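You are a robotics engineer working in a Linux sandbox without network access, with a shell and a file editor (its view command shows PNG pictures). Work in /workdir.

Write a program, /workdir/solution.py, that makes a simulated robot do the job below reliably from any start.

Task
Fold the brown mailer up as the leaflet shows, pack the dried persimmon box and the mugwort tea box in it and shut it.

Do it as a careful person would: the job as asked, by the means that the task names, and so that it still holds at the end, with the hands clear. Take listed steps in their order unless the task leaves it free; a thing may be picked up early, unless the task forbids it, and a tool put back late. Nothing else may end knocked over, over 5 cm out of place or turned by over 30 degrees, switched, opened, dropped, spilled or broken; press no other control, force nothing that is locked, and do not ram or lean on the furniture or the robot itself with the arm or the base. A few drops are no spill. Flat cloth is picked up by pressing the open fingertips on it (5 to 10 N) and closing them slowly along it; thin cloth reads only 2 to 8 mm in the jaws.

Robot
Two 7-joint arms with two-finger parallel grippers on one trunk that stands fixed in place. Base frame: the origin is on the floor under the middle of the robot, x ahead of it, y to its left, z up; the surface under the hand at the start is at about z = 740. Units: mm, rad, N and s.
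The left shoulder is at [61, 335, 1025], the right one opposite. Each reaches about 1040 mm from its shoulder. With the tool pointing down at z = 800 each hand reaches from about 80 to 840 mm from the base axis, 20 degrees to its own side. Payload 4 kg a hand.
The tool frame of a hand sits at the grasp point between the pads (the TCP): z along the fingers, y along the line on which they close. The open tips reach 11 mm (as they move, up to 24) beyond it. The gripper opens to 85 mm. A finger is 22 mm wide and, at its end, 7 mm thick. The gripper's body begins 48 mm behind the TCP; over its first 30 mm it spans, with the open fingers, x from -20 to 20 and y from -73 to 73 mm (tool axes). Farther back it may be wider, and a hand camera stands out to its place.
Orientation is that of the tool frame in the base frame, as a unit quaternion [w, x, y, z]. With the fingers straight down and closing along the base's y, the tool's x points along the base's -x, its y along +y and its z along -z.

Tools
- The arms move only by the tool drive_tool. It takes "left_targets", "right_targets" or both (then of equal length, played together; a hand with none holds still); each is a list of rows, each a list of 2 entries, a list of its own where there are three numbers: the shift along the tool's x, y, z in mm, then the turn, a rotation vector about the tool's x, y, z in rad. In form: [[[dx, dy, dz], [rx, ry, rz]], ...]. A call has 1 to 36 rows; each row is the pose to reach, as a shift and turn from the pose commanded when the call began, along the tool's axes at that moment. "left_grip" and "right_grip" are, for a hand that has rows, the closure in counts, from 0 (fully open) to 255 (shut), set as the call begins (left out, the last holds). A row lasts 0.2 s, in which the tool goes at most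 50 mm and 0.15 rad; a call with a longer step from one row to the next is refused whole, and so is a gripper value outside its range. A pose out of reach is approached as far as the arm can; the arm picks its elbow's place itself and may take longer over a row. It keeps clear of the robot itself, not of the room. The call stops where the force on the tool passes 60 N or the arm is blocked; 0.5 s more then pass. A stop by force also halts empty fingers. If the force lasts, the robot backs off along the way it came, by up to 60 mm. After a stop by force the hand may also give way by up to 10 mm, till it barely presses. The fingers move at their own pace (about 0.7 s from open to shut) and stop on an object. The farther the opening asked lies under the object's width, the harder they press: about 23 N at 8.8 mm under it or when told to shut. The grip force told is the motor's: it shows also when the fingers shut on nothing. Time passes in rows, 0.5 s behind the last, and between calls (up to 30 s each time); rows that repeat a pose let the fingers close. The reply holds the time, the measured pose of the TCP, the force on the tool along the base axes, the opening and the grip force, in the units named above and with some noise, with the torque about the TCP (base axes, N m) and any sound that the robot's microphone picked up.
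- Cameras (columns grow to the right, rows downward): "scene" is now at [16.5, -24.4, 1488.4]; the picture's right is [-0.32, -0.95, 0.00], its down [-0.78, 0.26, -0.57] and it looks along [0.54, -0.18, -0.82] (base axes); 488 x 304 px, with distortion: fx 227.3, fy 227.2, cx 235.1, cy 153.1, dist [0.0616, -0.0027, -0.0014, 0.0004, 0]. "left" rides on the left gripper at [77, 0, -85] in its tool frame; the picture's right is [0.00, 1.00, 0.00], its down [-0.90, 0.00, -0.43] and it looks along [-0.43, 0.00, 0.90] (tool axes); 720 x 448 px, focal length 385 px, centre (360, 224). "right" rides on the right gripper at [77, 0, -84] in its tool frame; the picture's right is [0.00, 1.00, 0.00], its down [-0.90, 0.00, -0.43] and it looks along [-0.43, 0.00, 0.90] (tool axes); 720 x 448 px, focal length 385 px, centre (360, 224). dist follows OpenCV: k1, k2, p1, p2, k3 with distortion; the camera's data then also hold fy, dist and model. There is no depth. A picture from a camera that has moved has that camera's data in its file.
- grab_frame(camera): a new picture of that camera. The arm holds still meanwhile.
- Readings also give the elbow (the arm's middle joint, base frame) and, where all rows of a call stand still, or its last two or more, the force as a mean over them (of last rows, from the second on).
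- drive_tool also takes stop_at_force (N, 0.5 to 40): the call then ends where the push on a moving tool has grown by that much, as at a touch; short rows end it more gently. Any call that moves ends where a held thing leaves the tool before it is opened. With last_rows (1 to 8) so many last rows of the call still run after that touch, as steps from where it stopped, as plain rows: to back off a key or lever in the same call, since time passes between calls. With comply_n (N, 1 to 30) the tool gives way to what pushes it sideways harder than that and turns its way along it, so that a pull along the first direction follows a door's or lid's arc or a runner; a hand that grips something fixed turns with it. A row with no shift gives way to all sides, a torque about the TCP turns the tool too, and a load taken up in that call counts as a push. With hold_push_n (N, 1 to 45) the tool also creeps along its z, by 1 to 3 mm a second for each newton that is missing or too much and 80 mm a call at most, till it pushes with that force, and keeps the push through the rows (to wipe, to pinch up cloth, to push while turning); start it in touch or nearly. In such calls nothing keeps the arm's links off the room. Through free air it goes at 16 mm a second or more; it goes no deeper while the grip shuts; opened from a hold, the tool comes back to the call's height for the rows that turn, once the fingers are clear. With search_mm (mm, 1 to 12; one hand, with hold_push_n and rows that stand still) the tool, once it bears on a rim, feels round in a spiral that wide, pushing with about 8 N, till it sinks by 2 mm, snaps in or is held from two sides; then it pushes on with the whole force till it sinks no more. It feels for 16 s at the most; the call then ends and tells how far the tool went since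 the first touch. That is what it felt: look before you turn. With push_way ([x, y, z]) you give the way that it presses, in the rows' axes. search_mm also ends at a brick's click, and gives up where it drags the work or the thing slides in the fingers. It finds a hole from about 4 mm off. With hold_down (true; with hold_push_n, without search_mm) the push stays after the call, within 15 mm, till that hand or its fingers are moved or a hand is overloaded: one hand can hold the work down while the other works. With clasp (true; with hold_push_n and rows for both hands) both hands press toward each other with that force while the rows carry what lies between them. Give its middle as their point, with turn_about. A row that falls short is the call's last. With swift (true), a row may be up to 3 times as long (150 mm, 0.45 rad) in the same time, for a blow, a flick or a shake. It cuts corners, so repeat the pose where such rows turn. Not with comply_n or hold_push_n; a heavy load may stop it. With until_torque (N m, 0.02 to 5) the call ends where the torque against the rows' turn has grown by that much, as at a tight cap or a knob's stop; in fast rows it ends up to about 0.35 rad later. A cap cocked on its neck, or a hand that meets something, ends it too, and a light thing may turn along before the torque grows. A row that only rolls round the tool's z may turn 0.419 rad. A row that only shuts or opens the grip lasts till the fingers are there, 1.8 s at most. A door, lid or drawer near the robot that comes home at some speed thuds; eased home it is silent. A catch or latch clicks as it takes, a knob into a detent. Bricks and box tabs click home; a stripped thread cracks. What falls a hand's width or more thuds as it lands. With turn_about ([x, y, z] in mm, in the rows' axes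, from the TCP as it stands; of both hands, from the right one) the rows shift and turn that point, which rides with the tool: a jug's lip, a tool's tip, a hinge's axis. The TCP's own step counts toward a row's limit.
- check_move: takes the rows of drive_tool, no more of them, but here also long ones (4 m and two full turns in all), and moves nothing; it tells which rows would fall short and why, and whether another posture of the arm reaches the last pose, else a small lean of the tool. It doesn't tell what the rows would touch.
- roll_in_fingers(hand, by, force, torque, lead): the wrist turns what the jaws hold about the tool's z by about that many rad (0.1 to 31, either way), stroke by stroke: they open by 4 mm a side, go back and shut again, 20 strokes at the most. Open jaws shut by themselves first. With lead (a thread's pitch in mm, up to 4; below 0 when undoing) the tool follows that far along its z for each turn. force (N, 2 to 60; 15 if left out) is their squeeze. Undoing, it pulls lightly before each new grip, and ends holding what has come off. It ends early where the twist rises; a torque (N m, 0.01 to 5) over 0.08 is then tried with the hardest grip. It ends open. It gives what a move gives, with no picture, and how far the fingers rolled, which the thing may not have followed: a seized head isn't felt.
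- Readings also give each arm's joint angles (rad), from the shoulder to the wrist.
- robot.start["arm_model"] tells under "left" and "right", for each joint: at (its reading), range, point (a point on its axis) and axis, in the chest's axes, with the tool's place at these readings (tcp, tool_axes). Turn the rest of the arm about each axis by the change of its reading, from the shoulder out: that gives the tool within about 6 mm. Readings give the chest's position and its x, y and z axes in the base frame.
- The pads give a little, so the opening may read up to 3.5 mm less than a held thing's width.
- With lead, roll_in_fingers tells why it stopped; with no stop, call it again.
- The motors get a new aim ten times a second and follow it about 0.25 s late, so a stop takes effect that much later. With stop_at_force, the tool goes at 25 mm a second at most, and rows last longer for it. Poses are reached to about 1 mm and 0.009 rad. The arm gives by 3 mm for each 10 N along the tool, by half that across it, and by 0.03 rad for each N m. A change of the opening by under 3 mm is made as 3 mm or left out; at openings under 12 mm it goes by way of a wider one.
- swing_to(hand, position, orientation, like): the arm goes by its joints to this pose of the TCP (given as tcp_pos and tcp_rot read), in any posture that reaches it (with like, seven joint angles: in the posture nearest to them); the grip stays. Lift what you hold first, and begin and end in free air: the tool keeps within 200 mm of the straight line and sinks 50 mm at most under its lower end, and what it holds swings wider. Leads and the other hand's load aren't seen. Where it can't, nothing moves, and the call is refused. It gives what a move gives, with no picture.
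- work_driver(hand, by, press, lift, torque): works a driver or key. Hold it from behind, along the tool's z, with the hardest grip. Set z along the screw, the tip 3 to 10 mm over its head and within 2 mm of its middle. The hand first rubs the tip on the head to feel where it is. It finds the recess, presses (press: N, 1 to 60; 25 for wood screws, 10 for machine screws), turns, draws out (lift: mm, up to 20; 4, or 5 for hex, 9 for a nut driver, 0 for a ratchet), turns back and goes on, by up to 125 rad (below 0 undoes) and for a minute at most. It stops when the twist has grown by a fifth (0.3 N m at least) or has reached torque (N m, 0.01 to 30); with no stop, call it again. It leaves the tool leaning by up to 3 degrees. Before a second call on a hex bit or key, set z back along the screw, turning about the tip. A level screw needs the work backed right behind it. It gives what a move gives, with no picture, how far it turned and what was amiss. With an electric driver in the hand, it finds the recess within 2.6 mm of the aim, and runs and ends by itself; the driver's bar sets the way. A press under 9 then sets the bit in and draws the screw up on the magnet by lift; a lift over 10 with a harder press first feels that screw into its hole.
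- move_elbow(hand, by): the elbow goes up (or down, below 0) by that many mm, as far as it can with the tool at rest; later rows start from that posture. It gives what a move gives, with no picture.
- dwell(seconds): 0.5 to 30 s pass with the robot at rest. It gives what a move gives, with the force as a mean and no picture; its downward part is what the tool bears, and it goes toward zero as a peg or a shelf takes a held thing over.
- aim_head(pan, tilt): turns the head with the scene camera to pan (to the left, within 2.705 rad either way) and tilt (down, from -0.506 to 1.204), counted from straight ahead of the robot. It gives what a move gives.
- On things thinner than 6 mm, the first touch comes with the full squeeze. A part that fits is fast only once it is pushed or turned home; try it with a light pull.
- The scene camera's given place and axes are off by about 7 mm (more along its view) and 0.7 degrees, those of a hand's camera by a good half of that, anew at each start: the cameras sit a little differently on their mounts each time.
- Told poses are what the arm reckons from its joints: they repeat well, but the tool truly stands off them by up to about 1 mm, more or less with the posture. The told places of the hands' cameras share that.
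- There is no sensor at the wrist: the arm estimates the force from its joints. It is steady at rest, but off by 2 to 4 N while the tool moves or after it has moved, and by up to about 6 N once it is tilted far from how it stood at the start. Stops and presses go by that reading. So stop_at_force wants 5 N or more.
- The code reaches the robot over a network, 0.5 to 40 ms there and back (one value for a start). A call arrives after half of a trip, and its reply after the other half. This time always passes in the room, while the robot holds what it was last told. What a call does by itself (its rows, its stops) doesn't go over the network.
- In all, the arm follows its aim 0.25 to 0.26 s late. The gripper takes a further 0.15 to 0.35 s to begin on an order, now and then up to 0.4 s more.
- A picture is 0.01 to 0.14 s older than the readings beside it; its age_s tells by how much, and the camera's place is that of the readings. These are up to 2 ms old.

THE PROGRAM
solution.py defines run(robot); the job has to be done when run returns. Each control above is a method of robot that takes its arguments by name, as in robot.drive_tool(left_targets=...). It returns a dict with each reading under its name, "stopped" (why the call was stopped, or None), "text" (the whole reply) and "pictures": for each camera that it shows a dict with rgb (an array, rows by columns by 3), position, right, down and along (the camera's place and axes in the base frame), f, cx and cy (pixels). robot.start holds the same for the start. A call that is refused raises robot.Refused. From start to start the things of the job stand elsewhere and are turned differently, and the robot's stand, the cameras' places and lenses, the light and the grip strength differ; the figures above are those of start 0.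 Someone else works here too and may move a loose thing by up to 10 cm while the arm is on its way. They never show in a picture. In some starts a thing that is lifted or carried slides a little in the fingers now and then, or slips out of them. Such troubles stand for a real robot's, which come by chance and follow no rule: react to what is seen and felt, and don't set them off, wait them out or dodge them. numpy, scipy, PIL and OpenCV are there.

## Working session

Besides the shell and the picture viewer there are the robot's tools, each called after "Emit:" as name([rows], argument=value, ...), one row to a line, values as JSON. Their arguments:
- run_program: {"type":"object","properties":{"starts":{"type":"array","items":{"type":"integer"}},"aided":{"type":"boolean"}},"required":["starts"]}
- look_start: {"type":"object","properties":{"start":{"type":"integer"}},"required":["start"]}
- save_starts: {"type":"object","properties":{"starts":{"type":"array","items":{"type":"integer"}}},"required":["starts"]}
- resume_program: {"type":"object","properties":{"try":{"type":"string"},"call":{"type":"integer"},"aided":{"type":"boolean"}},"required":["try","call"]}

Start 0 reads:
time: 0.0
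left_tcp_pos: [537.0, 85.0, 1019.5]
left_tcp_rot: [0.0, 0.0, 1.0, 0.0]
left_ft_force: [0.0, 0.0, 0.0]
left_wrist_torque: [0.0, 0.0, 0.0]
left_opening: 85.2
left_grip_force: 0.1
left_joint angles: [0.225, 0.616, -0.48, 1.152, 0.272, 1.435, 2.477]
left_elbow: [296.0, 282.1, 1369.9]
right_tcp_pos: [475.3, -263.5, 1057.4]
right_tcp_rot: [0.0, 0.0, 1.0, 0.0]
right_ft_force: [0.0, 0.0, 0.0]
right_wrist_torque: [0.0, 0.0, 0.0]
right_opening: 85.2
right_grip_force: 0.0
right_joint angles: [-0.621, 0.586, -1.339, 1.477, 0.571, 1.522, 2.438]
right_elbow: [239.1, -471.0, 1379.0]
chest position: [-0.0, 0.1, 1024.7]
chest axes: [[1.0, -0.0002, 0.0], [0.0002, 1.0, 0.0], [0.0, 0.0, 1.0]]
head pan, tilt: [-0.325, 0.963]
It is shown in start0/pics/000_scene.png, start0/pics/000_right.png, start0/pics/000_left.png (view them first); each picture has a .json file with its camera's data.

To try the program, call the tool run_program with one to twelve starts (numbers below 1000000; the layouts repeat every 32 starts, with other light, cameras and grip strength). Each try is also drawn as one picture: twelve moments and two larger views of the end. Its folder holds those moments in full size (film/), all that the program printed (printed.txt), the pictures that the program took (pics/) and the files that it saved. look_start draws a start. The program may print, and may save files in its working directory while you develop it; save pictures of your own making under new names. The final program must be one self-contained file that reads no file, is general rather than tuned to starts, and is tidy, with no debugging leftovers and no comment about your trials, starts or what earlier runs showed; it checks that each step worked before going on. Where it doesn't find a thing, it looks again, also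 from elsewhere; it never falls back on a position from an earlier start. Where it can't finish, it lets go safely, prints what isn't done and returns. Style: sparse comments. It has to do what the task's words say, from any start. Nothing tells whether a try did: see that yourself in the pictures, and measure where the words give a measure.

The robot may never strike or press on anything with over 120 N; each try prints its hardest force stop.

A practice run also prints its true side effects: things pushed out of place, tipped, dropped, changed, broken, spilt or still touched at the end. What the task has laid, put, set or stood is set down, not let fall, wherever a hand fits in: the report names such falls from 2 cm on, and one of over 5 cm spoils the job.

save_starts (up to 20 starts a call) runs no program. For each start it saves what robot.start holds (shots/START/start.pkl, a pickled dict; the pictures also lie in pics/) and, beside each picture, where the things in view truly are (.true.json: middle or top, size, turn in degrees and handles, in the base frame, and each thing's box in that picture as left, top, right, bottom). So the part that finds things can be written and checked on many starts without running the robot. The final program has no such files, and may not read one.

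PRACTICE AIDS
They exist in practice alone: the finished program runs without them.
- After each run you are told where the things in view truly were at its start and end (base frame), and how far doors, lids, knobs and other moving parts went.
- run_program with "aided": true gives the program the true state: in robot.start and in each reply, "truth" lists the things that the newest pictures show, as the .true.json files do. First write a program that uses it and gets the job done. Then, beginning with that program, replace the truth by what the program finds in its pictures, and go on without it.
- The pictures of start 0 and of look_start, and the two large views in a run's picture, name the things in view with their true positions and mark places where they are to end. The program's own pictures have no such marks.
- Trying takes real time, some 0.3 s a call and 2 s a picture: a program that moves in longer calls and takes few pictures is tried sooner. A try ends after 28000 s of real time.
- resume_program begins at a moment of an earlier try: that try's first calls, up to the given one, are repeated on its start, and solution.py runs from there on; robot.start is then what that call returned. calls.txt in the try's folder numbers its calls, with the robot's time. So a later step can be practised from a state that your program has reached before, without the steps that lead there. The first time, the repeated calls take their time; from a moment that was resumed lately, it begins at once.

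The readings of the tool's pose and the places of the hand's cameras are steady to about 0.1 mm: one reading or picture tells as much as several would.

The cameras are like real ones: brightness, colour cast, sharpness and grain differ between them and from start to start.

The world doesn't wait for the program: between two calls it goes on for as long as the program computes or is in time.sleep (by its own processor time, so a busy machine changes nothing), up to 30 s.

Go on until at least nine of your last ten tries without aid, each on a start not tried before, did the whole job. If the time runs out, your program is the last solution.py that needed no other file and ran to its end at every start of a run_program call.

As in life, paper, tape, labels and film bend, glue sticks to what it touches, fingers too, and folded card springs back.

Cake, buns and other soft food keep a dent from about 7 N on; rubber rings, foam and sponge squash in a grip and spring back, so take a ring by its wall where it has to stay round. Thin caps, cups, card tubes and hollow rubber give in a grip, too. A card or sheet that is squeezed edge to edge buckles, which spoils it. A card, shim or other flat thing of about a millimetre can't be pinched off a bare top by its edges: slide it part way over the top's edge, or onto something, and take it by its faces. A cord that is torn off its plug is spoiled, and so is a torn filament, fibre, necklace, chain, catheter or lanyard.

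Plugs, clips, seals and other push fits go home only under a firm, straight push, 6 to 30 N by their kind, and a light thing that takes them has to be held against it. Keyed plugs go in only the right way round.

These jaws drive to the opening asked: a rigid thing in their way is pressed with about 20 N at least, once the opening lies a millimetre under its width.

```bash
cd /workdir; ls -laR . | head -50; cat start0/pics/*.json; nproc; free -g; python3 -c "import cv2, scipy, numpy; print(cv2.__version__, scipy.__version__, numpy.__version__)"
```

```text
.:
total 16
drwxr-xr-x  4 agent agent 4096 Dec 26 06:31 .
drwxr-xr-x 22 root  root  4096 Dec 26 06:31 ..
drwxr-xr-x  2 agent agent 4096 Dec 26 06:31 pics
drwxr-xr-x  3 agent agent 4096 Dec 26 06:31 start0

./pics:
total 8
drwxr-xr-x 2 agent agent 4096 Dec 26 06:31 .
drwxr-xr-x 4 agent agent 4096 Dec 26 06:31 ..

./start0:
total 12
drwxr-xr-x 3 agent agent 4096 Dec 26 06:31 .
drwxr-xr-x 4 agent agent 4096 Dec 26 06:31 ..
drwxr-xr-x 2 agent agent 4096 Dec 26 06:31 pics

./start0/pics:
total 1064
drwxr-xr-x 2 agent agent   4096 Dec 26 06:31 .
drwxr-xr-x 3 agent agent   4096 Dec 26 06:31 ..
-rw-r--r-- 1 agent agent    191 Jan  1  1970 000_left.json
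-rw-r--r-- 1 agent agent 479096 Jan  1  1970 000_left.png
-rw-r--r-- 1 agent agent    196 Jan  1  1970 000_right.json
-rw-r--r-- 1 agent agent 357087 Jan  1  1970 000_right.png
-rw-r--r-- 1 agent agent    275 Jan  1  1970 000_scene.json
-rw-r--r-- 1 agent agent 228088 Jan  1  1970 000_scene.png
{"position": [459.5, 84.0, 1104.6], "right": [0.0005, 1.0, -0.0004], "down": [0.903, -0.0003, 0.4296], "along": [0.4296, -0.0006, -0.903], "f": 384.7, "cx": 360.0, "cy": 224.0, "age_s": 0.03}{"position": [397.7, -262.8, 1142.7], "right": [0.0016, 1.0, -0.0001], "down": [0.9026, -0.0014, 0.4305], "along": [0.4305, -0.0008, -0.9026], "f": 384.7, "cx": 360.0, "cy": 224.0, "age_s": 0.045}{"position": [16.5, -24.4, 1488.4], "right": [-0.3187, -0.9479, 0.0], "down": [-0.7787, 0.2618, -0.5702], "along": [0.5404, -0.1817, -0.8215], "f": 227.3, "cx": 235.1, "cy": 153.1, "fy": 227.2, "dist": [0.0616, -0.0027, -0.0014, 0.0004, 0], "model": "radial", "age_s": 0.049}2
               total        used        free      shared  buff/cache   available
Mem:               3           0           3           0           0           3
Swap:              0           0           0
4.12.0 1.16.1 2.3.5
```

View /workdir/start0/pics/000_scene.png

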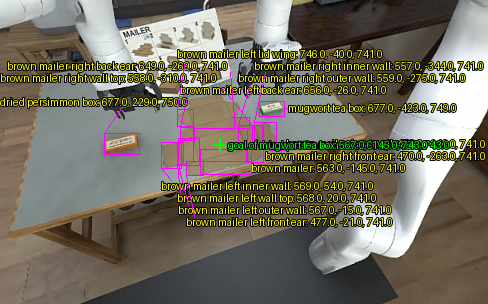

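View /workdir/start0/pics/000_right.png

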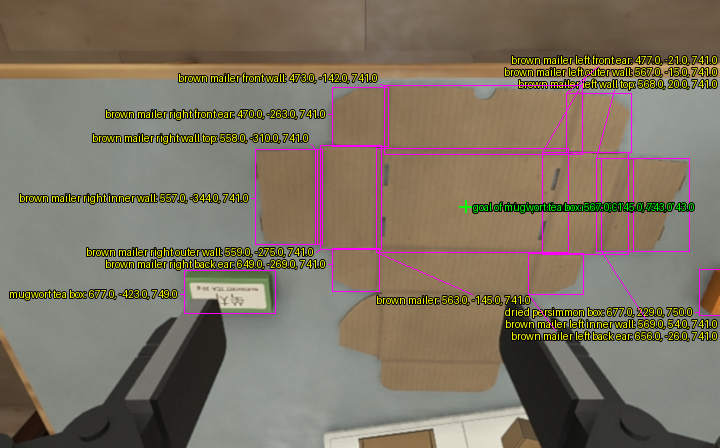

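View /workdir/start0/pics/000_left.png

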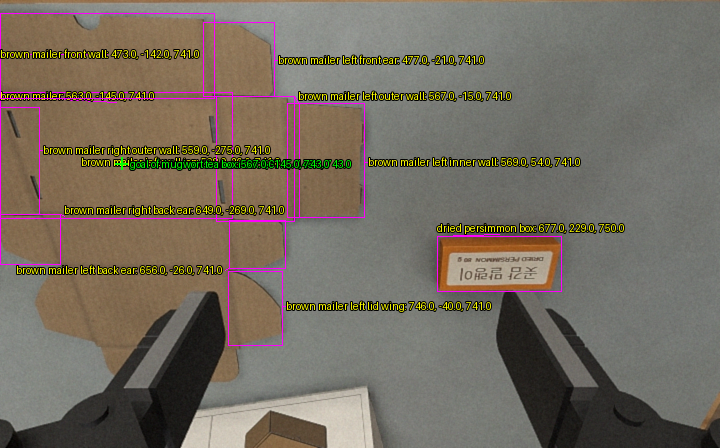

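Emit:
save_starts(starts=[0,1,2,3,4,5,6,7,8,9,10,11,12,13,14,15])

```text
shots/0: start.pkl, pics/000_scene.true.json, pics/000_right.true.json, pics/000_left.true.json
shots/1: start.pkl, pics/000_scene.true.json, pics/000_right.true.json, pics/000_left.true.json
shots/2: start.pkl, pics/000_scene.true.json, pics/000_right.true.json, pics/000_left.true.json
shots/3: start.pkl, pics/000_scene.true.json, pics/000_right.true.json, pics/000_left.true.json
shots/4: start.pkl, pics/000_scene.true.json, pics/000_right.true.json, pics/000_left.true.json
shots/5: start.pkl, pics/000_scene.true.json, pics/000_right.true.json, pics/000_left.true.json
shots/6: start.pkl, pics/000_scene.true.json, pics/000_right.true.json, pics/000_left.true.json
shots/7: start.pkl, pics/000_scene.true.json, pics/000_right.true.json, pics/000_left.true.json
shots/8: start.pkl, pics/000_scene.true.json, pics/000_right.true.json, pics/000_left.true.json
shots/9: start.pkl, pics/000_scene.true.json, pics/000_right.true.json, pics/000_left.true.json
shots/10: start.pkl, pics/000_scene.true.json, pics/000_right.true.json, pics/000_left.true.json
shots/11: start.pkl, pics/000_scene.true.json, pics/000_right.true.json, pics/000_left.true.json
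shots/12: start.pkl, pics/000_scene.true.json, pics/000_right.true.json, pics/000_left.true.json
shots/13: start.pkl, pics/000_scene.true.json, pics/000_right.true.json, pics/000_left.true.json
shots/14: start.pkl, pics/000_scene.true.json, pics/000_right.true.json, pics/000_left.true.json
shots/15: start.pkl, pics/000_scene.true.json, pics/000_right.true.json, pics/000_left.true.json
```

Emit:
look_start(start=1)

```text
time: 0.0
left_tcp_pos: [449.7, 304.9, 1033.1]
left_tcp_rot: [0.0, 0.0, 1.0, 0.0]
left_ft_force: [0.0, 0.0, 0.0]
left_wrist_torque: [0.0, 0.0, 0.0]
left_opening: 85.2
left_grip_force: 0.1
left_joint angles: [-0.822, 0.661, -1.529, 1.628, 0.661, 1.499, 2.391]
left_elbow: [224.0, 523.1, 1360.9]
right_tcp_pos: [446.2, -110.6, 1062.9]
right_tcp_rot: [0.0, 0.0, 1.0, 0.0]
right_ft_force: [0.0, 0.0, 0.0]
right_wrist_torque: [0.0, 0.0, 0.0]
right_opening: 85.2
right_grip_force: 0.1
right_joint angles: [0.209, 0.361, -0.449, 1.398, 0.155, 1.419, 2.485]
right_elbow: [204.1, -306.0, 1418.9]
chest position: [-0.0, 0.1, 1024.8]
chest axes: [[1.0, -0.0002, 0.0], [0.0002, 1.0, 0.0], [0.0, 0.0, 1.0]]
head pan, tilt: [0.089, 0.892]
pictures: runs/002_start1/pics/000_scene.png, runs/002_start1/pics/000_right.png, runs/002_start1/pics/000_left.png
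```

```bash
cd /workdir; ls shots/0 shots/0/pics; cat shots/0/pics/000_scene.true.json; echo; python3 -c "
import pickle
d=pickle.load(open('shots/0/start.pkl','rb'))
for k,v in d.items():
    if k=='pictures':
        for c,p in v.items(): print(c,{a:(b if a!='rgb' else b.shape) for a,b in p.items()})
    else: print(k,v)
"
```

```text
shots/0:
pics
start.pkl

shots/0/pics:
000_left.json
000_left.png
000_left.true.json
000_right.json
000_right.png
000_right.true.json
000_scene.json
000_scene.png
000_scene.true.json
{"time_s": 0.0, "things": [{"name": "brown mailer", "centre": [563.0, -145.0, 741.0], "size": [196.0, 118.0, 3.0], "yaw": -92.0, "tilt": 0, "foot_top_z": [740.0, 743.0], "box": [193, 128, 247, 161]}, {"name": "dried persimmon box", "centre": [677.0, 229.0, 750.0], "size": [120.0, 55.0, 20.0], "yaw": -89.0, "tilt": 0, "foot_top_z": [740.0, 760.0], "box": [104, 133, 139, 154]}, {"name": "brown mailer inside", "top": [567.0, -145.0, 743.0], "size": [152.0, 91.0], "yaw": -92.0}, {"name": "mugwort tea box", "centre": [677.0, -423.0, 749.0], "size": [100.0, 50.0, 18.0], "yaw": -91.0, "tilt": 0, "foot_top_z": [740.0, 758.0], "box": [259, 101, 284, 116]}, {"name": "brown mailer left inner wall", "centre": [569.0, 54.0, 741.0], "handles": [[570.0, 77.0, 741.0]], "moves": "turns", "axis": [1.0, -0.03, 0.0], "pivot": [568.0, 23.0, 741.0], "now": 0.0, "shut_open": [90.0, 0.0], "box": [161, 142, 181, 168]}, {"name": "brown mailer left wall top", "centre": [568.0, 20.0, 741.0], "moves": "turns", "axis": [1.0, -0.03, 0.0], "pivot": [568.0, 16.0, 741.0], "now": 0.0, "shut_open": [90.0, 0.0], "box": [177, 142, 183, 164]}, {"name": "brown mailer left outer wall", "centre": [567.0, -15.0, 741.0], "moves": "turns", "axis": [1.0, -0.03, 0.0], "pivot": [566.0, -47.0, 741.0], "now":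 -0.0, "shut_open": [90.0, 0.0], "box": [178, 138, 199, 165]}, {"name": "brown mailer left front ear", "centre": [477.0, -21.0, 741.0], "handles": [[482.0, -1.0, 741.0]], "moves": "turns", "axis": [1.0, -0.03, 0.0], "pivot": [475.0, -47.0, 741.0], "now": -0.0, "shut_open": [90.0, 0.0], "box": [186, 161, 203, 175]}, {"name": "brown mailer right front ear", "centre": [470.0, -263.0, 741.0], "handles": [[474.0, -284.0, 741.0]], "moves": "turns", "axis": [-1.0, 0.03, 0.0], "pivot": [469.0, -237.0, 741.0], "now": -0.0, "shut_open": [90.0, 0.0], "box": [246, 147, 263, 162]}, {"name": "brown mailer left back ear", "centre": [656.0, -26.0, 741.0], "handles": [[652.0, -6.0, 741.0]], "moves": "turns", "axis": [1.0, -0.03, 0.0], "pivot": [657.0, -53.0, 741.0], "now": 0.0, "shut_open": [90.0, 0.0], "box": [180, 127, 194, 140]}, {"name": "brown mailer right outer wall", "centre": [559.0, -275.0, 741.0], "moves": "turns", "axis": [-1.0, 0.03, 0.0], "pivot": [560.0, -243.0, 741.0], "now": -0.0, "shut_open": [90.0, 0.0], "box": [238, 125, 262, 149]}, {"name": "brown mailer right wall top", "centre": [558.0, -310.0, 741.0], "moves": "turns", "axis": [-1.0, 0.03, 0.0], "pivot": [558.0, -306.0, 741.0], "now": 0.0, "shut_open": [90.0, 0.0], "box": [252, 125, 263, 145]}, {"name": "brown mailer right inner wall", "centre": [557.0, -344.0, 741.0], "handles": [[556.0, -367.0, 741.0]], "moves": "turns", "axis": [-1.0, 0.03, 0.0], "pivot": [558.0, -313.0, 741.0], "now": 0.0, "shut_open": [90.0, 0.0], "box": [254, 122, 276, 145]}, {"name": "brown mailer front wall", "centre": [473.0, -142.0, 741.0], "moves": "turns", "axis": [0.03, 1.0, 0.0], "pivot": [504.0, -143.0, 741.0], "now": 0.0, "shut_open": [90.0, 0.0], "box": [200, 149, 251, 174]}, {"name": "brown mailer right back ear", "centre": [649.0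, -269.0, 741.0], "handles": [[644.0, -289.0, 741.0]], "moves": "turns", "axis": [-1.0, 0.03, 0.0], "pivot": [651.0, -243.0, 741.0], "now": 0.0, "shut_open": [90.0, 0.0], "box": [234, 117, 249, 128]}, {"name": "brown mailer left lid wing", "centre": [746.0, -40.0, 741.0], "handles": [[759.0, -18.0, 741.0]], "moves": "turns", "axis": [1.0, -0.03, 0.0], "pivot": [743.0, -63.0, 741.0], "now": 0.0, "shut_open": [90.0, 0.0], "box": [177, 109, 193, 126]}]}
stopped None
text time: 0.0
left_tcp_pos: [537.0, 85.0, 1019.5]
left_tcp_rot: [0.0, 0.0, 1.0, 0.0]
left_ft_force: [0.0, 0.0, 0.0]
left_wrist_torque: [0.0, 0.0, 0.0]
left_opening: 85.2
left_grip_force: 0.1
left_joint angles: [0.225, 0.616, -0.48, 1.152, 0.272, 1.435, 2.477]
left_elbow: [296.0, 282.1, 1369.9]
right_tcp_pos: [475.3, -263.5, 1057.4]
right_tcp_rot: [0.0, 0.0, 1.0, 0.0]
right_ft_force: [0.0, 0.0, 0.0]
right_wrist_torque: [0.0, 0.0, 0.0]
right_opening: 85.2
right_grip_force: 0.0
right_joint angles: [-0.621, 0.586, -1.339, 1.477, 0.571, 1.522, 2.438]
right_elbow: [239.1, -471.0, 1379.0]
chest position: [-0.0, 0.1, 1024.7]
chest axes: [[1.0, -0.0002, 0.0], [0.0002, 1.0, 0.0], [0.0, 0.0, 1.0]]
head pan, tilt: [-0.325, 0.963]
time 0.0
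left_tcp_pos [537.0, 85.0, 1019.5]
left_tcp_rot [0.0, 0.0, 1.0, 0.0]
left_ft_force [0.0, 0.0, 0.0]
left_wrist_torque [0.0, 0.0, 0.0]
left_opening 85.2
left_grip_force 0.1
left_joint angles [0.225, 0.616, -0.48, 1.152, 0.272, 1.435, 2.477]
left_elbow [296.0, 282.1, 1369.9]
right_tcp_pos [475.3, -263.5, 1057.4]
right_tcp_rot [0.0, 0.0, 1.0, 0.0]
right_ft_force [0.0, 0.0, 0.0]
right_wrist_torque [0.0, 0.0, 0.0]
right_opening 85.2
right_grip_force 0.0
right_joint angles [-0.621, 0.586, -1.339, 1.477, 0.571, 1.522, 2.438]
right_elbow [239.1, -471.0, 1379.0]
chest position [-0.0, 0.1, 1024.7]
chest axes [[1.0, -0.0002, 0.0], [0.0002, 1.0, 0.0], [0.0, 0.0, 1.0]]
head pan, tilt [-0.325, 0.963]
scene {'position': array([  16.5,  -24.4, 1488.4]), 'right': array([-0.3187, -0.9479,  0.    ]), 'down': array([-0.7787,  0.2618, -0.5702]), 'along': array([ 0.5404, -0.1817, -0.8215]), 'f': 227.3, 'cx': 235.1, 'cy': 153.1, 'fy': 227.2, 'dist': array([ 0.0616, -0.0027, -0.0014,  0.0004,  0.    ]), 'model': 'radial', 'age_s': 0.049, 'rgb': (304, 488, 3)}
right {'position': array([ 397.7, -262.8, 1142.7]), 'right': array([ 1.6e-03,  1.0e+00, -1.0e-04]), 'down': array([ 0.9026, -0.0014,  0.4305]), 'along': array([ 4.305e-01, -8.000e-04, -9.026e-01]), 'f': 384.7, 'cx': 360.0, 'cy': 224.0, 'age_s': 0.045, 'rgb': (448, 720, 3)}
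left {'position': array([ 459.5,   84. , 1104.6]), 'right': array([ 5.e-04,  1.e+00, -4.e-04]), 'down': array([ 9.030e-01, -3.000e-04,  4.296e-01]), 'along': array([ 4.296e-01, -6.000e-04, -9.030e-01]), 'f': 384.7, 'cx': 360.0, 'cy': 224.0, 'age_s': 0.03, 'rgb': (448, 720, 3)}
arm_model {'left': {'at': [0.2248, 0.6154, -0.47962, 1.15262, 0.2721, 1.43449, 2.47627], 'range': [[-3.05433, 3.05433], [-2.19911, 2.19911], [-3.05433, 3.05433], [0.03491, 2.53073], [-3.05433, 3.05433], [-2.04204, 2.04204], [-3.05433, 3.05433]], 'point': [[60.0, 330.0, -128.4], [61.2, 335.2, 0.0], [181.0, 314.4, 171.8], [295.8, 282.3, 345.3], [454.8, 150.0, 318.5], [537.3, 85.2, 304.1], [537.1, 85.1, 136.6]], 'axis': [[0.0, 0.0, -1.0], [0.2229, 0.9748, 0.0], [0.5628, -0.1287, 0.8165], [0.5651, 0.7809, -0.2664], [0.7799, -0.6109, -0.1364], [0.6166, 0.7872, -0.0001], [-0.0006, 0.0003, -1.0]], 'slides': [False, False, False, False, False, False, False], 'tcp': [537.0, 85.1, -5.4], 'tool_axes': [[-1.0, -0.0009, 0.0006], [-0.0009, 1.0, 0.0003], [-0.0006, 0.0003, -1.0]]}, 'right': {'at': [-0.62169, 0.58695, -1.33849, 1.47585, 0.57002, 1.5221, 2.43805], 'range': [[-3.05433, 3.05433], [-2.19911, 2.19911], [-3.05433, 3.05433], [0.03491, 2.53073], [-3.05433, 3.05433], [-2.04204, 2.04204], [-3.05433, 3.05433]], 'point': [[60.0, -330.0, -128.4], [56.9, -334.4, 0.0], [147.9, -407.4, 175.2], [239.3, -471.1, 353.8], [394.7, -332.3, 347.2], [475.4, -263.8, 342.1], [475.3, -263.6, 174.6]], 'axis': [[0.0, 0.0, 1.0], [0.5825, 0.8129, 0.0], [-0.4502, 0.3226, -0.8326], [-0.5245, 0.6591, 0.539], [-0.762, -0.6458, 0.0481], [-0.6465, 0.7629, 0.0001], [-0.0005, -0.0005, 1.0]], 'slides': [False, False, False, False, False, False, False], 'tcp': [475.4, -263.5, 32.6], 'tool_axes': [[-1.0, 0.0005, -0.0005], [0.0005, 1.0, 0.0005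], [0.0005, 0.0005, -1.0]]}}
```

Emit:
save_starts(starts=[16,17,18,19,20,21,22,23,24,25,26,27,28,29,30,31])

```text
shots/16: start.pkl, pics/000_scene.true.json, pics/000_right.true.json, pics/000_left.true.json
shots/17: start.pkl, pics/000_scene.true.json, pics/000_right.true.json, pics/000_left.true.json
shots/18: start.pkl, pics/000_scene.true.json, pics/000_right.true.json, pics/000_left.true.json
shots/19: start.pkl, pics/000_scene.true.json, pics/000_right.true.json, pics/000_left.true.json
shots/20: start.pkl, pics/000_scene.true.json, pics/000_right.true.json, pics/000_left.true.json
shots/21: start.pkl, pics/000_scene.true.json, pics/000_right.true.json, pics/000_left.true.json
shots/22: start.pkl, pics/000_scene.true.json, pics/000_right.true.json, pics/000_left.true.json
shots/23: start.pkl, pics/000_scene.true.json, pics/000_right.true.json, pics/000_left.true.json
shots/24: start.pkl, pics/000_scene.true.json, pics/000_right.true.json, pics/000_left.true.json
shots/25: start.pkl, pics/000_scene.true.json, pics/000_right.true.json, pics/000_left.true.json
shots/26: start.pkl, pics/000_scene.true.json, pics/000_right.true.json, pics/000_left.true.json
shots/27: start.pkl, pics/000_scene.true.json, pics/000_right.true.json, pics/000_left.true.json
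shots/28: start.pkl, pics/000_scene.true.json, pics/000_right.true.json, pics/000_left.true.json
shots/29: start.pkl, pics/000_scene.true.json, pics/000_right.true.json, pics/000_left.true.json
shots/30: start.pkl, pics/000_scene.true.json, pics/000_right.true.json, pics/000_left.true.json
shots/31: start.pkl, pics/000_scene.true.json, pics/000_right.true.json, pics/000_left.true.json
```

```bash
cd /workdir; mkdir -p tmp; cat > tmp/sum.py <<'E'
import json,glob,pickle,cv2,numpy as np
for s in range(32):
    th={}
    for c in ('scene','left','right'):
        for t in json.load(open(f'shots/{s}/pics/000_{c}.true.json'))['things']:
            th[t['name']]=t
    out=[]
    for n,t in th.items():
        if 'moves' not in t and 'centre' in t: out.append(f"{n[:9]} {[int(x) for x in t['centre']]} {[int(x) for x in t['size']]} {t['yaw']}")
    print(s,' | '.join(sorted(out)))
ims=[cv2.imread(f'shots/{s}/pics/000_scene.png') for s in range(32)]
print(set(i.shape for i in ims))
ims=[cv2.resize(i,(488,304)) for i in ims]
for k in range(2):
    cv2.imwrite(f'tmp/sc{k}.png',np.vstack([np.hstack(ims[k*16+r*4:k*16+r*4+4]) for r in range(4)]))
E
python3 tmp/sum.py
```

```text
0 brown mai [563, -145, 741] [196, 118, 3] -92.0 | dried per [677, 229, 750] [120, 55, 20] -89.0 | mugwort t [677, -423, 749] [100, 50, 18] -91.0
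1 brown mai [608, 72, 741] [196, 118, 3] -121.0 | dried per [676, 381, 750] [120, 55, 20] -89.0 | mugwort t [678, -265, 749] [100, 50, 18] -93.0
2 brown mai [534, -104, 741] [196, 118, 3] -72.0 | dried per [680, 245, 750] [120, 55, 20] -90.0 | mugwort t [680, -425, 749] [100, 50, 18] -90.0
3 brown mai [618, -201, 741] [196, 118, 3] -72.0 | dried per [730, 195, 750] [120, 55, 20] -90.0 | mugwort t [730, -475, 749] [100, 50, 18] -90.0
4 brown mai [569, -169, 741] [196, 118, 3] -45.0 | dried per [643, 215, 750] [120, 55, 20] -99.0 | mugwort t [680, -475, 749] [100, 50, 18] -90.0
5 brown mai [561, 10, 741] [196, 118, 3] -129.0 | dried per [649, 379, 750] [120, 55, 20] -88.0 | mugwort t [677, -316, 749] [100, 50, 18] -91.0
6 brown mai [598, -186, 741] [196, 118, 3] -99.0 | dried per [730, 195, 750] [120, 55, 20] -90.0 | mugwort t [730, -475, 749] [100, 50, 18] -90.0
7 brown mai [552, 25, 741] [196, 118, 3] -105.0 | dried per [680, 295, 750] [120, 55, 20] -90.0 | mugwort t [680, -375, 749] [100, 50, 18] -90.0
8 brown mai [622, -70, 741] [196, 118, 3] -85.0 | dried per [680, 295, 750] [120, 55, 20] -90.0 | mugwort t [680, -375, 749] [100, 50, 18] -90.0
9 brown mai [579, -48, 741] [196, 118, 3] -100.0 | dried per [648, 324, 750] [120, 55, 20] -92.0 | mugwort t [680, -375, 749] [100, 50, 18] -90.0
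10 brown mai [559, -21, 741] [196, 118, 3] -74.0 | dried per [647, 331, 750] [120, 55, 20] -82.0 | mugwort t [676, -372, 749] [100, 50, 18] -86.0
11 brown mai [606, -101, 741] [196, 118, 3] -72.0 | dried per [730, 245, 750] [120, 55, 20] -90.0 | mugwort t [730, -425, 749] [100, 50, 18] -90.0
12 brown mai [559, -45, 741] [196, 118, 3] -124.0 | dried per [678, 280, 750] [120, 55, 20] -89.0 | mugwort t [679, -375, 749] [100, 50, 18] -91.0
13 brown mai [582, -53, 741] [196, 118, 3] -91.0 | dried per [680, 295, 750] [120, 55, 20] -90.0 | mugwort t [677, -338, 749] [100, 50, 18] -88.0
14 brown mai [610, -60, 741] [196, 118, 3] -93.0 | dried per [730, 345, 750] [120, 55, 20] -90.0 | mugwort t [730, -325, 749] [100, 50, 18] -90.0
15 brown mai [574, -31, 742] [196, 118, 3] -96.0 | dried per [680, 245, 750] [120, 55, 20] -90.0 | mugwort t [680, -425, 749] [100, 50, 18] -90.0
16 brown mai [595, -3, 741] [196, 118, 3] -111.0 | dried per [725, 272, 750] [120, 55, 20] -90.0 | mugwort t [730, -375, 749] [100, 50, 18] -90.0
17 brown mai [544, -140, 741] [196, 118, 3] -115.0 | dried per [680, 195, 750] [120, 55, 20] -90.0 | mugwort t [680, -475, 749] [100, 50, 18] -90.0
18 brown mai [564, -23, 741] [196, 118, 3] -121.0 | dried per [645, 326, 750] [120, 55, 20] -95.0 | mugwort t [678, -372, 749] [100, 50, 18] -88.0
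19 brown mai [540, -86, 741] [196, 118, 3] -61.0 | dried per [680, 295, 750] [120, 55, 20] -90.0 | mugwort t [677, -364, 749] [100, 50, 18] -92.0
20 brown mai [618, 30, 741] [196, 118, 3] -102.0 | dried per [725, 336, 750] [120, 55, 20] -87.0 | mugwort t [730, -325, 749] [100, 50, 18] -90.0
21 brown mai [586, -184, 741] [196, 118, 3] -77.0 | dried per [730, 195, 750] [120, 55, 20] -90.0 | mugwort t [730, -475, 749] [100, 50, 18] -90.0
22 brown mai [555, -88, 741] [196, 118, 3] -89.0 | dried per [680, 295, 750] [120, 55, 20] -90.0 | mugwort t [680, -375, 749] [100, 50, 18] -90.0
23 brown mai [568, -170, 741] [196, 118, 3] -110.0 | dried per [680, 195, 750] [120, 55, 20] -90.0 | mugwort t [680, -475, 749] [100, 50, 18] -90.0
24 brown mai [565, -83, 741] [196, 118, 3] -106.0 | dried per [644, 328, 750] [120, 55, 20] -95.0 | mugwort t [676, -358, 749] [100, 50, 18] -93.0
25 brown mai [602, 36, 741] [196, 118, 3] -115.0 | dried per [680, 395, 750] [120, 55, 20] -90.0 | mugwort t [677, -261, 749] [100, 50, 18] -94.0
26 brown mai [600, -165, 741] [196, 118, 3] -87.0 | dried per [730, 228, 750] [120, 55, 20] -90.0 | mugwort t [730, -425, 749] [100, 50, 18] -90.0
27 brown mai [607, -15, 741] [196, 118, 3] -99.0 | dried per [703, 323, 750] [120, 55, 20] -90.0 | mugwort t [730, -375, 749] [100, 50, 18] -90.0
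28 brown mai [545, -153, 741] [196, 118, 3] -102.0 | dried per [680, 245, 750] [120, 55, 20] -90.0 | mugwort t [680, -425, 749] [100, 50, 18] -90.0
29 brown mai [594, -39, 741] [196, 118, 3] -69.0 | dried per [641, 375, 750] [120, 55, 20] -89.0 | mugwort t [680, -325, 749] [100, 50, 18] -90.0
30 brown mai [568, -63, 741] [196, 118, 3] -68.0 | dried per [648, 320, 750] [120, 55, 20] -93.0 | mugwort t [676, -355, 749] [100, 50, 18] -86.0
31 brown mai [612, -33, 741] [196, 118, 3] -111.0 | dried per [680, 295, 750] [120, 55, 20] -90.0 | mugwort t [680, -375, 749] [100, 50, 18] -90.0
{(304, 488, 3)}
```

View /workdir/tmp/sc0.png

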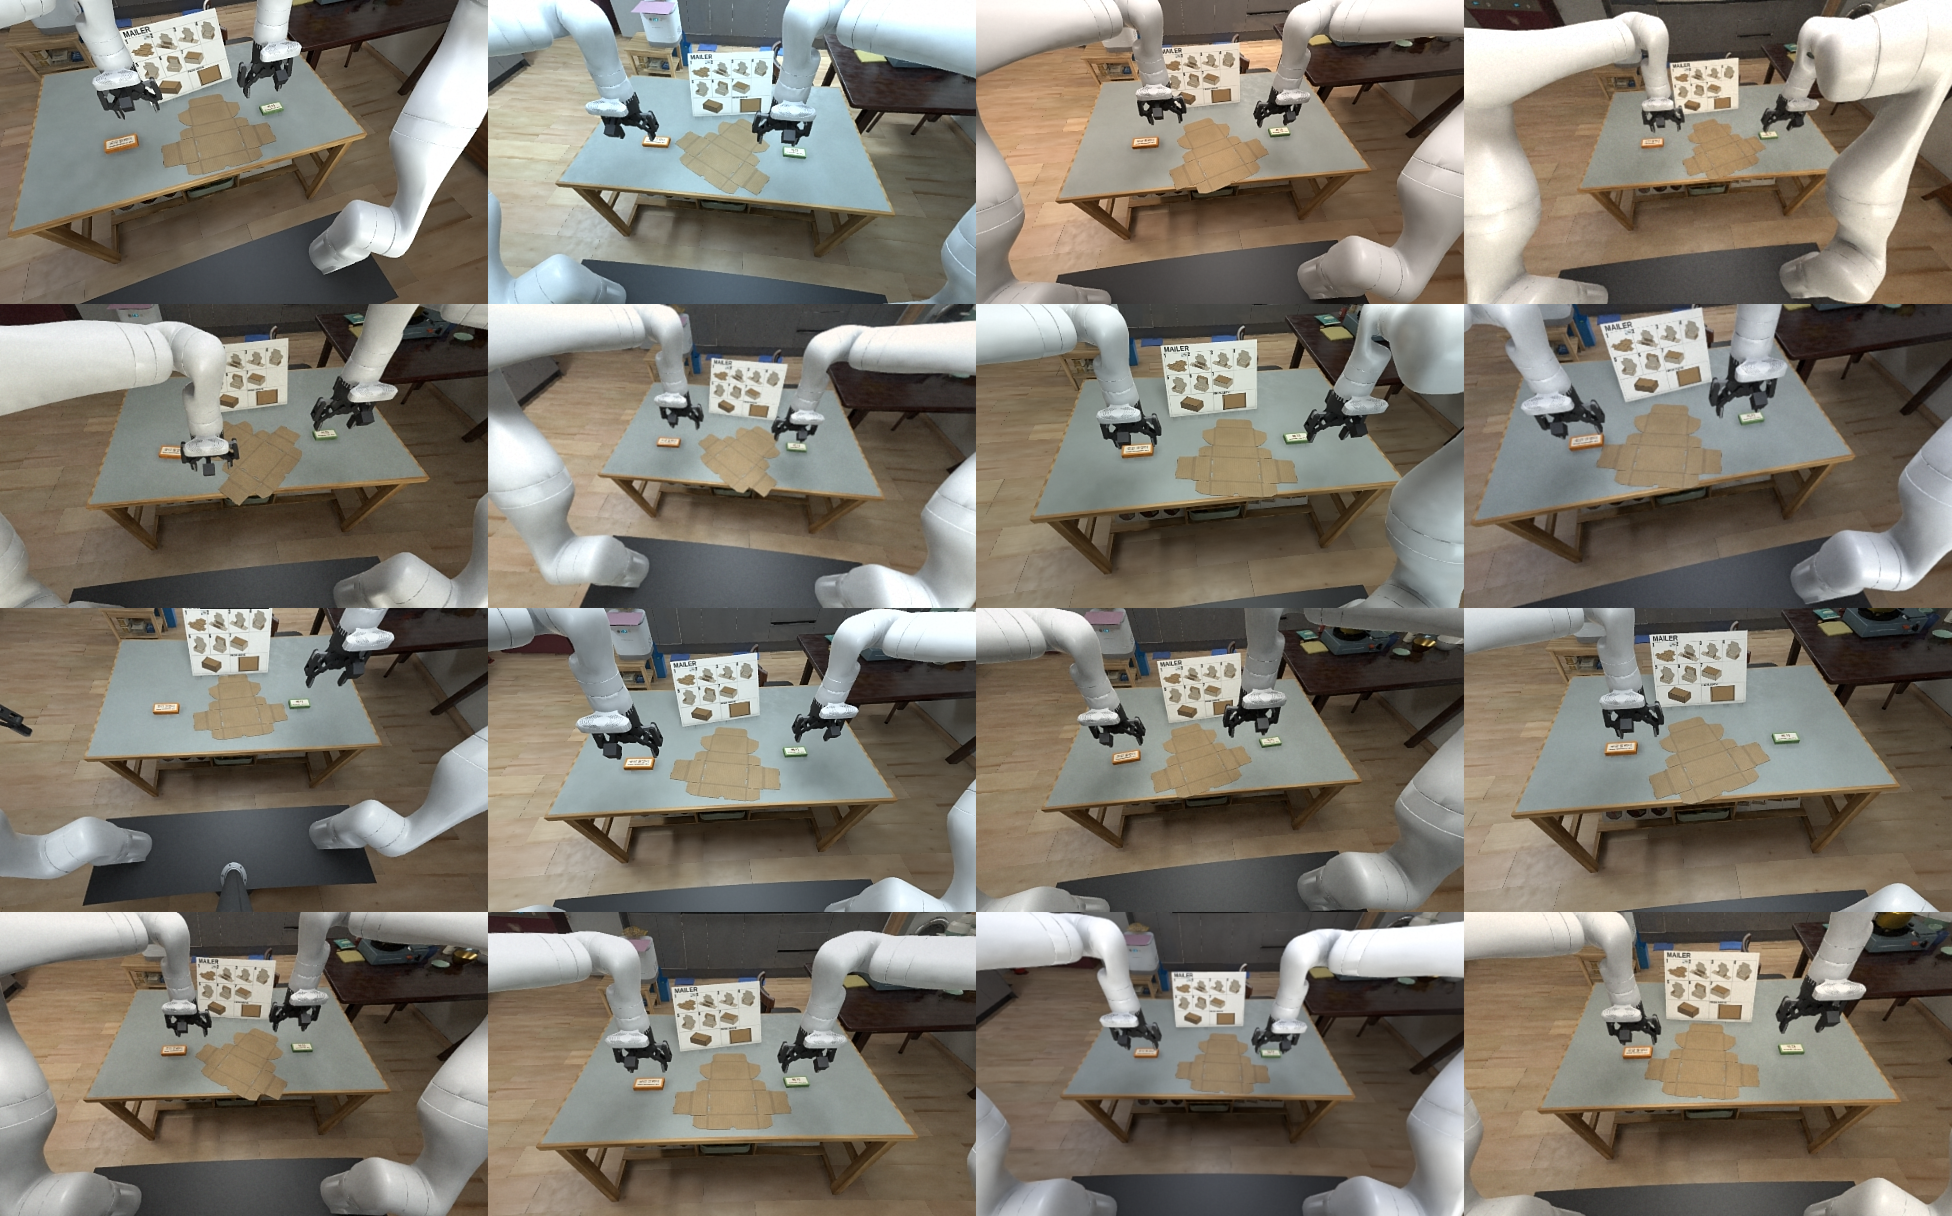

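```bash
cd /workdir; cat > tmp/lib0.py <<'E'
import numpy as np, cv2
from scipy.spatial.transform import Rotation as Rot
def q2R(q): return Rot.from_quat([q[1],q[2],q[3],q[0]]).as_matrix()
def R2q(R):
    x,y,z,w=Rot.from_matrix(R).as_quat(); return [w,x,y,z]
def rv(v): return Rot.from_rotvec(np.array(v,float)).as_matrix()
DOWN=np.diag([-1.,1,-1])
class Bot:
    def __init__(s,robot):
        s.r=robot; s.last=robot.start
        s.cmd={h:(np.array(s.last[h+'_tcp_pos'],float),q2R(s.last[h+'_tcp_rot'])) for h in('left','right')}
    def go(s,h,p,R=None,step=45,**kw):
        p0,R0=s.cmd[h]; p=np.array(p,float); R=R0 if R is None else R
        w=Rot.from_matrix(R0.T@R).as_rotvec()
        n=int(max(1,np.ceil(np.linalg.norm(p-p0)/step),np.ceil(np.linalg.norm(w)/0.14)))
        rows=[[(R0.T@(p-p0)*k/n).tolist(),(w*k/n).tolist()] for k in range(1,n+1)]
        s.last=s.r.drive_tool(**{h+'_targets':rows},**kw); s.cmd[h]=(p,R)
        print(s.last['text'], list(s.last.get('pictures',{})))
        return s.last
E
cat tmp/lib0.py > solution.py; cat >> solution.py <<'E'
def run(robot):
    b=Bot(robot)
    print([m for m in dir(robot) if not m.startswith('_')])
    b.go('left',[500,300,1020])
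    b.go('right',[560,-150,1000],rv([0,-0.6,0])@DOWN)
    o=robot.grab_frame(camera='right'); print(o['text'], o.keys())
    b.go('right',[760,-150,960],rv([0,-0.7,0])@DOWN)
    robot.grab_frame(camera='right')
    b.go('right',[560,-150,900],DOWN)
    robot.grab_frame(camera='right')
    b.go('right',[700,-150,900],DOWN)
    robot.grab_frame(camera='right')
    robot.grab_frame(camera='scene')
E
```

```text
(no output)
```

Emit:
run_program(starts=[0], aided=true)

```text
start 0: the program ran to its end; ended at 8 s after 10 calls; force stops 0; side effects: none; picture: runs/004_start0/film.png
truly, at the start (base frame, mm): brown mailer middle [563.0, -145.0, 741.0], turned -92.0 degrees; dried persimmon box middle [677.0, 229.0, 750.0], turned -89.0 degrees; brown mailer inside top [567.0, -145.0, 743.0], turned -92.0 degrees; mugwort tea box middle [677.0, -423.0, 749.0], turned -91.0 degrees; brown mailer left inner wall middle [569.0, 54.0, 741.0], turned to 0.0 degrees (shut 90.0, open 0.0); brown mailer left wall top middle [568.0, 20.0, 741.0], turned to 0.0 degrees (shut 90.0, open 0.0); brown mailer left outer wall middle [567.0, -15.0, 741.0], turned to -0.0 degrees (shut 90.0, open 0.0); brown mailer left front ear middle [477.0, -21.0, 741.0], turned to -0.0 degrees (shut 90.0, open 0.0); brown mailer right front ear middle [470.0, -263.0, 741.0], turned to -0.0 degrees (shut 90.0, open 0.0); brown mailer left back ear middle [656.0, -26.0, 741.0], turned to 0.0 degrees (shut 90.0, open 0.0); brown mailer right outer wall middle [559.0, -275.0, 741.0], turned to -0.0 degrees (shut 90.0, open 0.0); brown mailer right wall top middle [558.0, -310.0, 741.0], turned to 0.0 degrees (shut 90.0, open 0.0); brown mailer right inner wall middle [557.0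, -344.0, 741.0], turned to 0.0 degrees (shut 90.0, open 0.0); brown mailer front wall middle [473.0, -142.0, 741.0], turned to 0.0 degrees (shut 90.0, open 0.0); brown mailer right back ear middle [649.0, -269.0, 741.0], turned to 0.0 degrees (shut 90.0, open 0.0); brown mailer left lid wing middle [746.0, -40.0, 741.0], turned to 0.0 degrees (shut 90.0, open 0.0)
truly, at the end (base frame, mm): brown mailer middle [563.0, -145.0, 741.0], turned -92.0 degrees; dried persimmon box middle [677.0, 229.0, 750.0], turned -89.0 degrees; brown mailer inside top [567.0, -145.0, 743.0], turned -92.0 degrees; mugwort tea box middle [677.0, -423.0, 749.0], turned -91.0 degrees; brown mailer lid middle [742.0, -150.0, 741.0], turned to -0.0 degrees (shut 90.0, open 0.0); brown mailer back wall middle [654.0, -148.0, 741.0], turned to -0.0 degrees (shut 90.0, open 0.0); brown mailer right lid wing middle [740.0, -261.0, 741.0], turned to 0.0 degrees (shut 90.0, open 0.0); brown mailer left lid wing middle [746.0, -40.0, 741.0], turned to 0.0 degrees (shut 90.0, open 0.0); brown mailer tuck flap middle [828.0, -153.0, 741.0], turned to -0.0 degrees (shut 90.0, open 0.0); brown mailer right back ear middle [649.0, -269.0, 741.0], turned to 0.0 degrees (shut 90.0, open 0.0); brown mailer left back ear middle [656.0, -26.0, 741.0], turned to 0.0 degrees (shut 90.0, open 0.0); brown mailer right outer wall middle [559.0, -275.0, 741.0], turned to -0.0 degrees (shut 90.0, open 0.0); brown mailer left outer wall middle [567.0, -15.0, 741.0], turned to -0.0 degrees (shut 90.0, open 0.0); brown mailer right wall top middle [558.0, -310.0, 741.0], turned to 0.0 degrees (shut 90.0, open 0.0); brown mailer left wall top middle [568.0, 20.0, 741.0], turned to 0.0 degrees (shut 90.0, open 0.0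); brown mailer front wall middle [473.0, -142.0, 741.0], turned to 0.0 degrees (shut 90.0, open 0.0)
truly, parts that move: brown mailer left inner wall turns from 90 (shut) to 0 (open) degrees: 0 at the start, 0 to 0 on the way, 0 at the end; brown mailer left wall top turns from 90 (shut) to 0 (open) degrees: 0 at the start, 0 to 0 on the way, 0 at the end; brown mailer left outer wall turns from 90 (shut) to 0 (open) degrees: -0 at the start, -0 to -0 on the way, -0 at the end; brown mailer left front ear turns from 90 (shut) to 0 (open) degrees: -0 at the start, -0 to -0 on the way, -0 at the end; brown mailer right front ear turns from 90 (shut) to 0 (open) degrees: -0 at the start, -0 to -0 on the way, -0 at the end; brown mailer left back ear turns from 90 (shut) to 0 (open) degrees: 0 at the start, 0 to 0 on the way, 0 at the end; brown mailer right outer wall turns from 90 (shut) to 0 (open) degrees: -0 at the start, -0 to -0 on the way, -0 at the end; brown mailer right wall top turns from 90 (shut) to 0 (open) degrees: 0 at the start, 0 to 0 on the way, 0 at the end
 [-0.325, 0.963] []
taken dict_keys(['stopped', 'text', 'taken', 'truth', 'pictures'])
time: 4.7
left_tcp_pos: [499.9, 300.0, 1020.1]
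left_tcp_rot: [0.0, 0.0, 1.0, 0.0]
left_ft_force: [0.7, -2.6, 1.6]
left_wrist_torque: [0.25, 0.02, -0.07]
left_opening: 85.2
left_grip_force: 0.1
left_joint angles: [-0.279, 0.386, -0.501, 1.515, 0.19, 1.29, 2.899]
left_elbow: [208.0, 379.2, 1416.0]
right_tcp_pos: [760.1, -149.5, 960.1]
right_tcp_rot: [0.341, 0.0, 0.94, -0.001]
right_ft_force: [-2.5, 3.1, 1.5]
right_wrist_torque: [-0.44, -0.03, -0.39]
right_opening: 85.2
right_grip_force: 0.0
right_joint angles: [-0.072, 0.812, -0.785, 1.403, 1.302, 0.775, 1.934]
right_elbow: [360.9, -359.0, 1318.0]
right joints allow a turn about the tool's z of: [6.283, -1.047]
chest position: [-0.0, 0.1, 1024.7]
chest axes: [[1.0, 0.0, 0.0], [0.0, 1.0, 0.0], [0.0, 0.0, 1.0]]
head pan, tilt: [-0.325, 0.963] []
time: 6.2
left_tcp_pos: [499.8, 300.0, 1020.1]
left_tcp_rot: [0.0, 0.0, 1.0, 0.0]
left_ft_force: [0.0, -2.1, 0.8]
left_wrist_torque: [0.18, -0.1, -0.08]
left_opening: 85.2
left_grip_force: 0.0
left_joint angles: [-0.279, 0.387, -0.501, 1.515, 0.188, 1.29, 2.899]
left_elbow: [208.0, 379.2, 1416.0]
right_tcp_pos: [559.9, -150.5, 900.6]
right_tcp_rot: [0.004, 0.0, 1.0, 0.001]
right_ft_force: [-2.5, 0.1, 0.2]
right_wrist_torque: [-0.24, -0.19, 0.16]
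right_opening: 85.2
right_grip_force: 0.0
right_joint angles: [-0.162, 0.876, -1.011, 1.401, 0.754, 1.267, 2.241]
right_elbow: [374.0, -390.3, 1297.9]
right joints allow a turn about the tool's z of: [6.283, -1.047]
chest position: [-0.1, 0.1, 1024.7]
chest axes: [[1.0, 0.0001, 0.0001], [-0.0001, 1.0, 0.0], [-0.0001, 0.0, 1.0]]
head pan, tilt: [-0.325, 0.963] []
time: 7.7
left_tcp_pos: [500.0, 300.1, 1020.2]
left_tcp_rot: [0.0, 0.0, 1.0, 0.0]
left_ft_force: [0.6, 0.3, 1.5]
left_wrist_torque: [-0.16, -0.03, 0.02]
left_opening: 85.2
left_grip_force: 0.1
left_joint angles: [-0.279, 0.386, -0.501, 1.515, 0.19, 1.29, 2.899]
left_elbow: [208.0, 379.2, 1416.0]
right_tcp_pos: [699.9, -150.1, 899.8]
right_tcp_rot: [-0.001, 0.0, 1.0, 0.0]
right_ft_force: [-3.0, 0.4, 0.0]
right_wrist_torque: [-0.27, -0.5, 0.0]
right_opening: 85.2
right_grip_force: 0.0
right_joint angles: [0.04, 1.126, -0.913, 0.688, 0.796, 1.555, 2.576]
right_elbow: [437.9, -322.9, 1210.1]
right joints allow a turn about the tool's z of: [5.934, -0.524]
chest position: [-0.0, 0.1, 1024.7]
chest axes: [[1.0, 0.0, 0.0], [0.0, 1.0, 0.0], [0.0, 0.0, 1.0]]
head pan, tilt: [-0.325, 0.963] []
```

```bash
cd /workdir; ls runs/004_start0 runs/004_start0/*/; head -30 runs/004_start0/printed.txt; cat runs/004_start0/calls.txt | cut -c1-200
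```

```text
runs/004_start0:
calls.txt
film
film.png
pics
printed.txt
solution.py

runs/004_start0/film/:
00_0s.png
01_0s.png
02_6s.png
03_6s.png
04_6s.png
05_6s.png
06_8s.png
07_8s.png
08_8s.png
09_8s.png
10_8s.png
11_8s.png

runs/004_start0/pics/:
000_left.json
000_left.png
000_right.json
000_right.png
000_scene.json
000_scene.png
003_right.json
003_right.png
005_right.json
005_right.png
008_right.json
008_right.png
010_right.json
010_right.png
011_scene.json
011_scene.png
['Refused', 'start']
time: 1.6
left_tcp_pos: [499.7, 300.0, 1020.4]
left_tcp_rot: [0.001, 0.0, 1.0, -0.002]
left_ft_force: [0.2, -1.5, 2.0]
left_wrist_torque: [0.16, 0.07, 0.01]
left_opening: 85.2
left_grip_force: 0.1
left_joint angles: [-0.284, 0.384, -0.503, 1.517, 0.185, 1.286, 2.902]
left_elbow: [207.0, 379.2, 1415.9]
right_tcp_pos: [475.4, -263.2, 1057.4]
right_tcp_rot: [0.0, 0.0, 1.0, 0.0]
right_ft_force: [-0.3, 0.9, -1.0]
right_wrist_torque: [-0.14, 0.11, 0.02]
right_opening: 85.2
right_grip_force: 0.0
right_joint angles: [-0.621, 0.586, -1.339, 1.475, 0.569, 1.522, 2.438]
right_elbow: [239.1, -471.0, 1379.0]
left joints allow a turn about the tool's z of: [0.175, -6.283]
chest position: [-0.1, 0.1, 1024.7]
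chest axes: [[1.0, 0.0001, 0.0001], [-0.0001, 1.0, 0.0], [-0.0001, 0.0, 1.0]]
head pan, tilt: [-0.325, 0.963] []
time: 3.1
left_tcp_pos: [500.0, 299.9, 1020.1]
left_tcp_rot: [0.0, 0.0, 1.0, 0.0]
left_ft_force: [-0.8, -2.9, 1.6]
left_wrist_torque: [0.29, -0.15, -0.03]
left_opening: 85.2
left_grip_force: 0.0
left_joint angles: [-0.279, 0.387, -0.501, 1.513, 0.19, 1.29, 2.897]
1 1.6 s drive_tool
2 3.1 s drive_tool
3 3.1 s grab_frame
4 4.7 s drive_tool
5 4.7 s grab_frame
6 6.2 s drive_tool
7 6.2 s grab_frame
8 7.7 s drive_tool
9 7.7 s grab_frame
10 7.7 s grab_frame
```

```bash
cd /workdir; python3 -c "
import cv2,numpy as np
d='runs/004_start0/pics/'
a=cv2.imread(d+'005_right.png')[::-1,::-1]
cv2.imwrite('tmp/a.png',cv2.resize(a,None,fx=2.5,fy=2.5,interpolation=cv2.INTER_CUBIC))
cv2.imwrite('tmp/b.png',np.vstack([cv2.resize(cv2.imread(d+f)[::-1,::-1],None,fx=1.5,fy=1.5) for f in('008_right.png','010_right.png')]))
"
```

```text
(no output)
```

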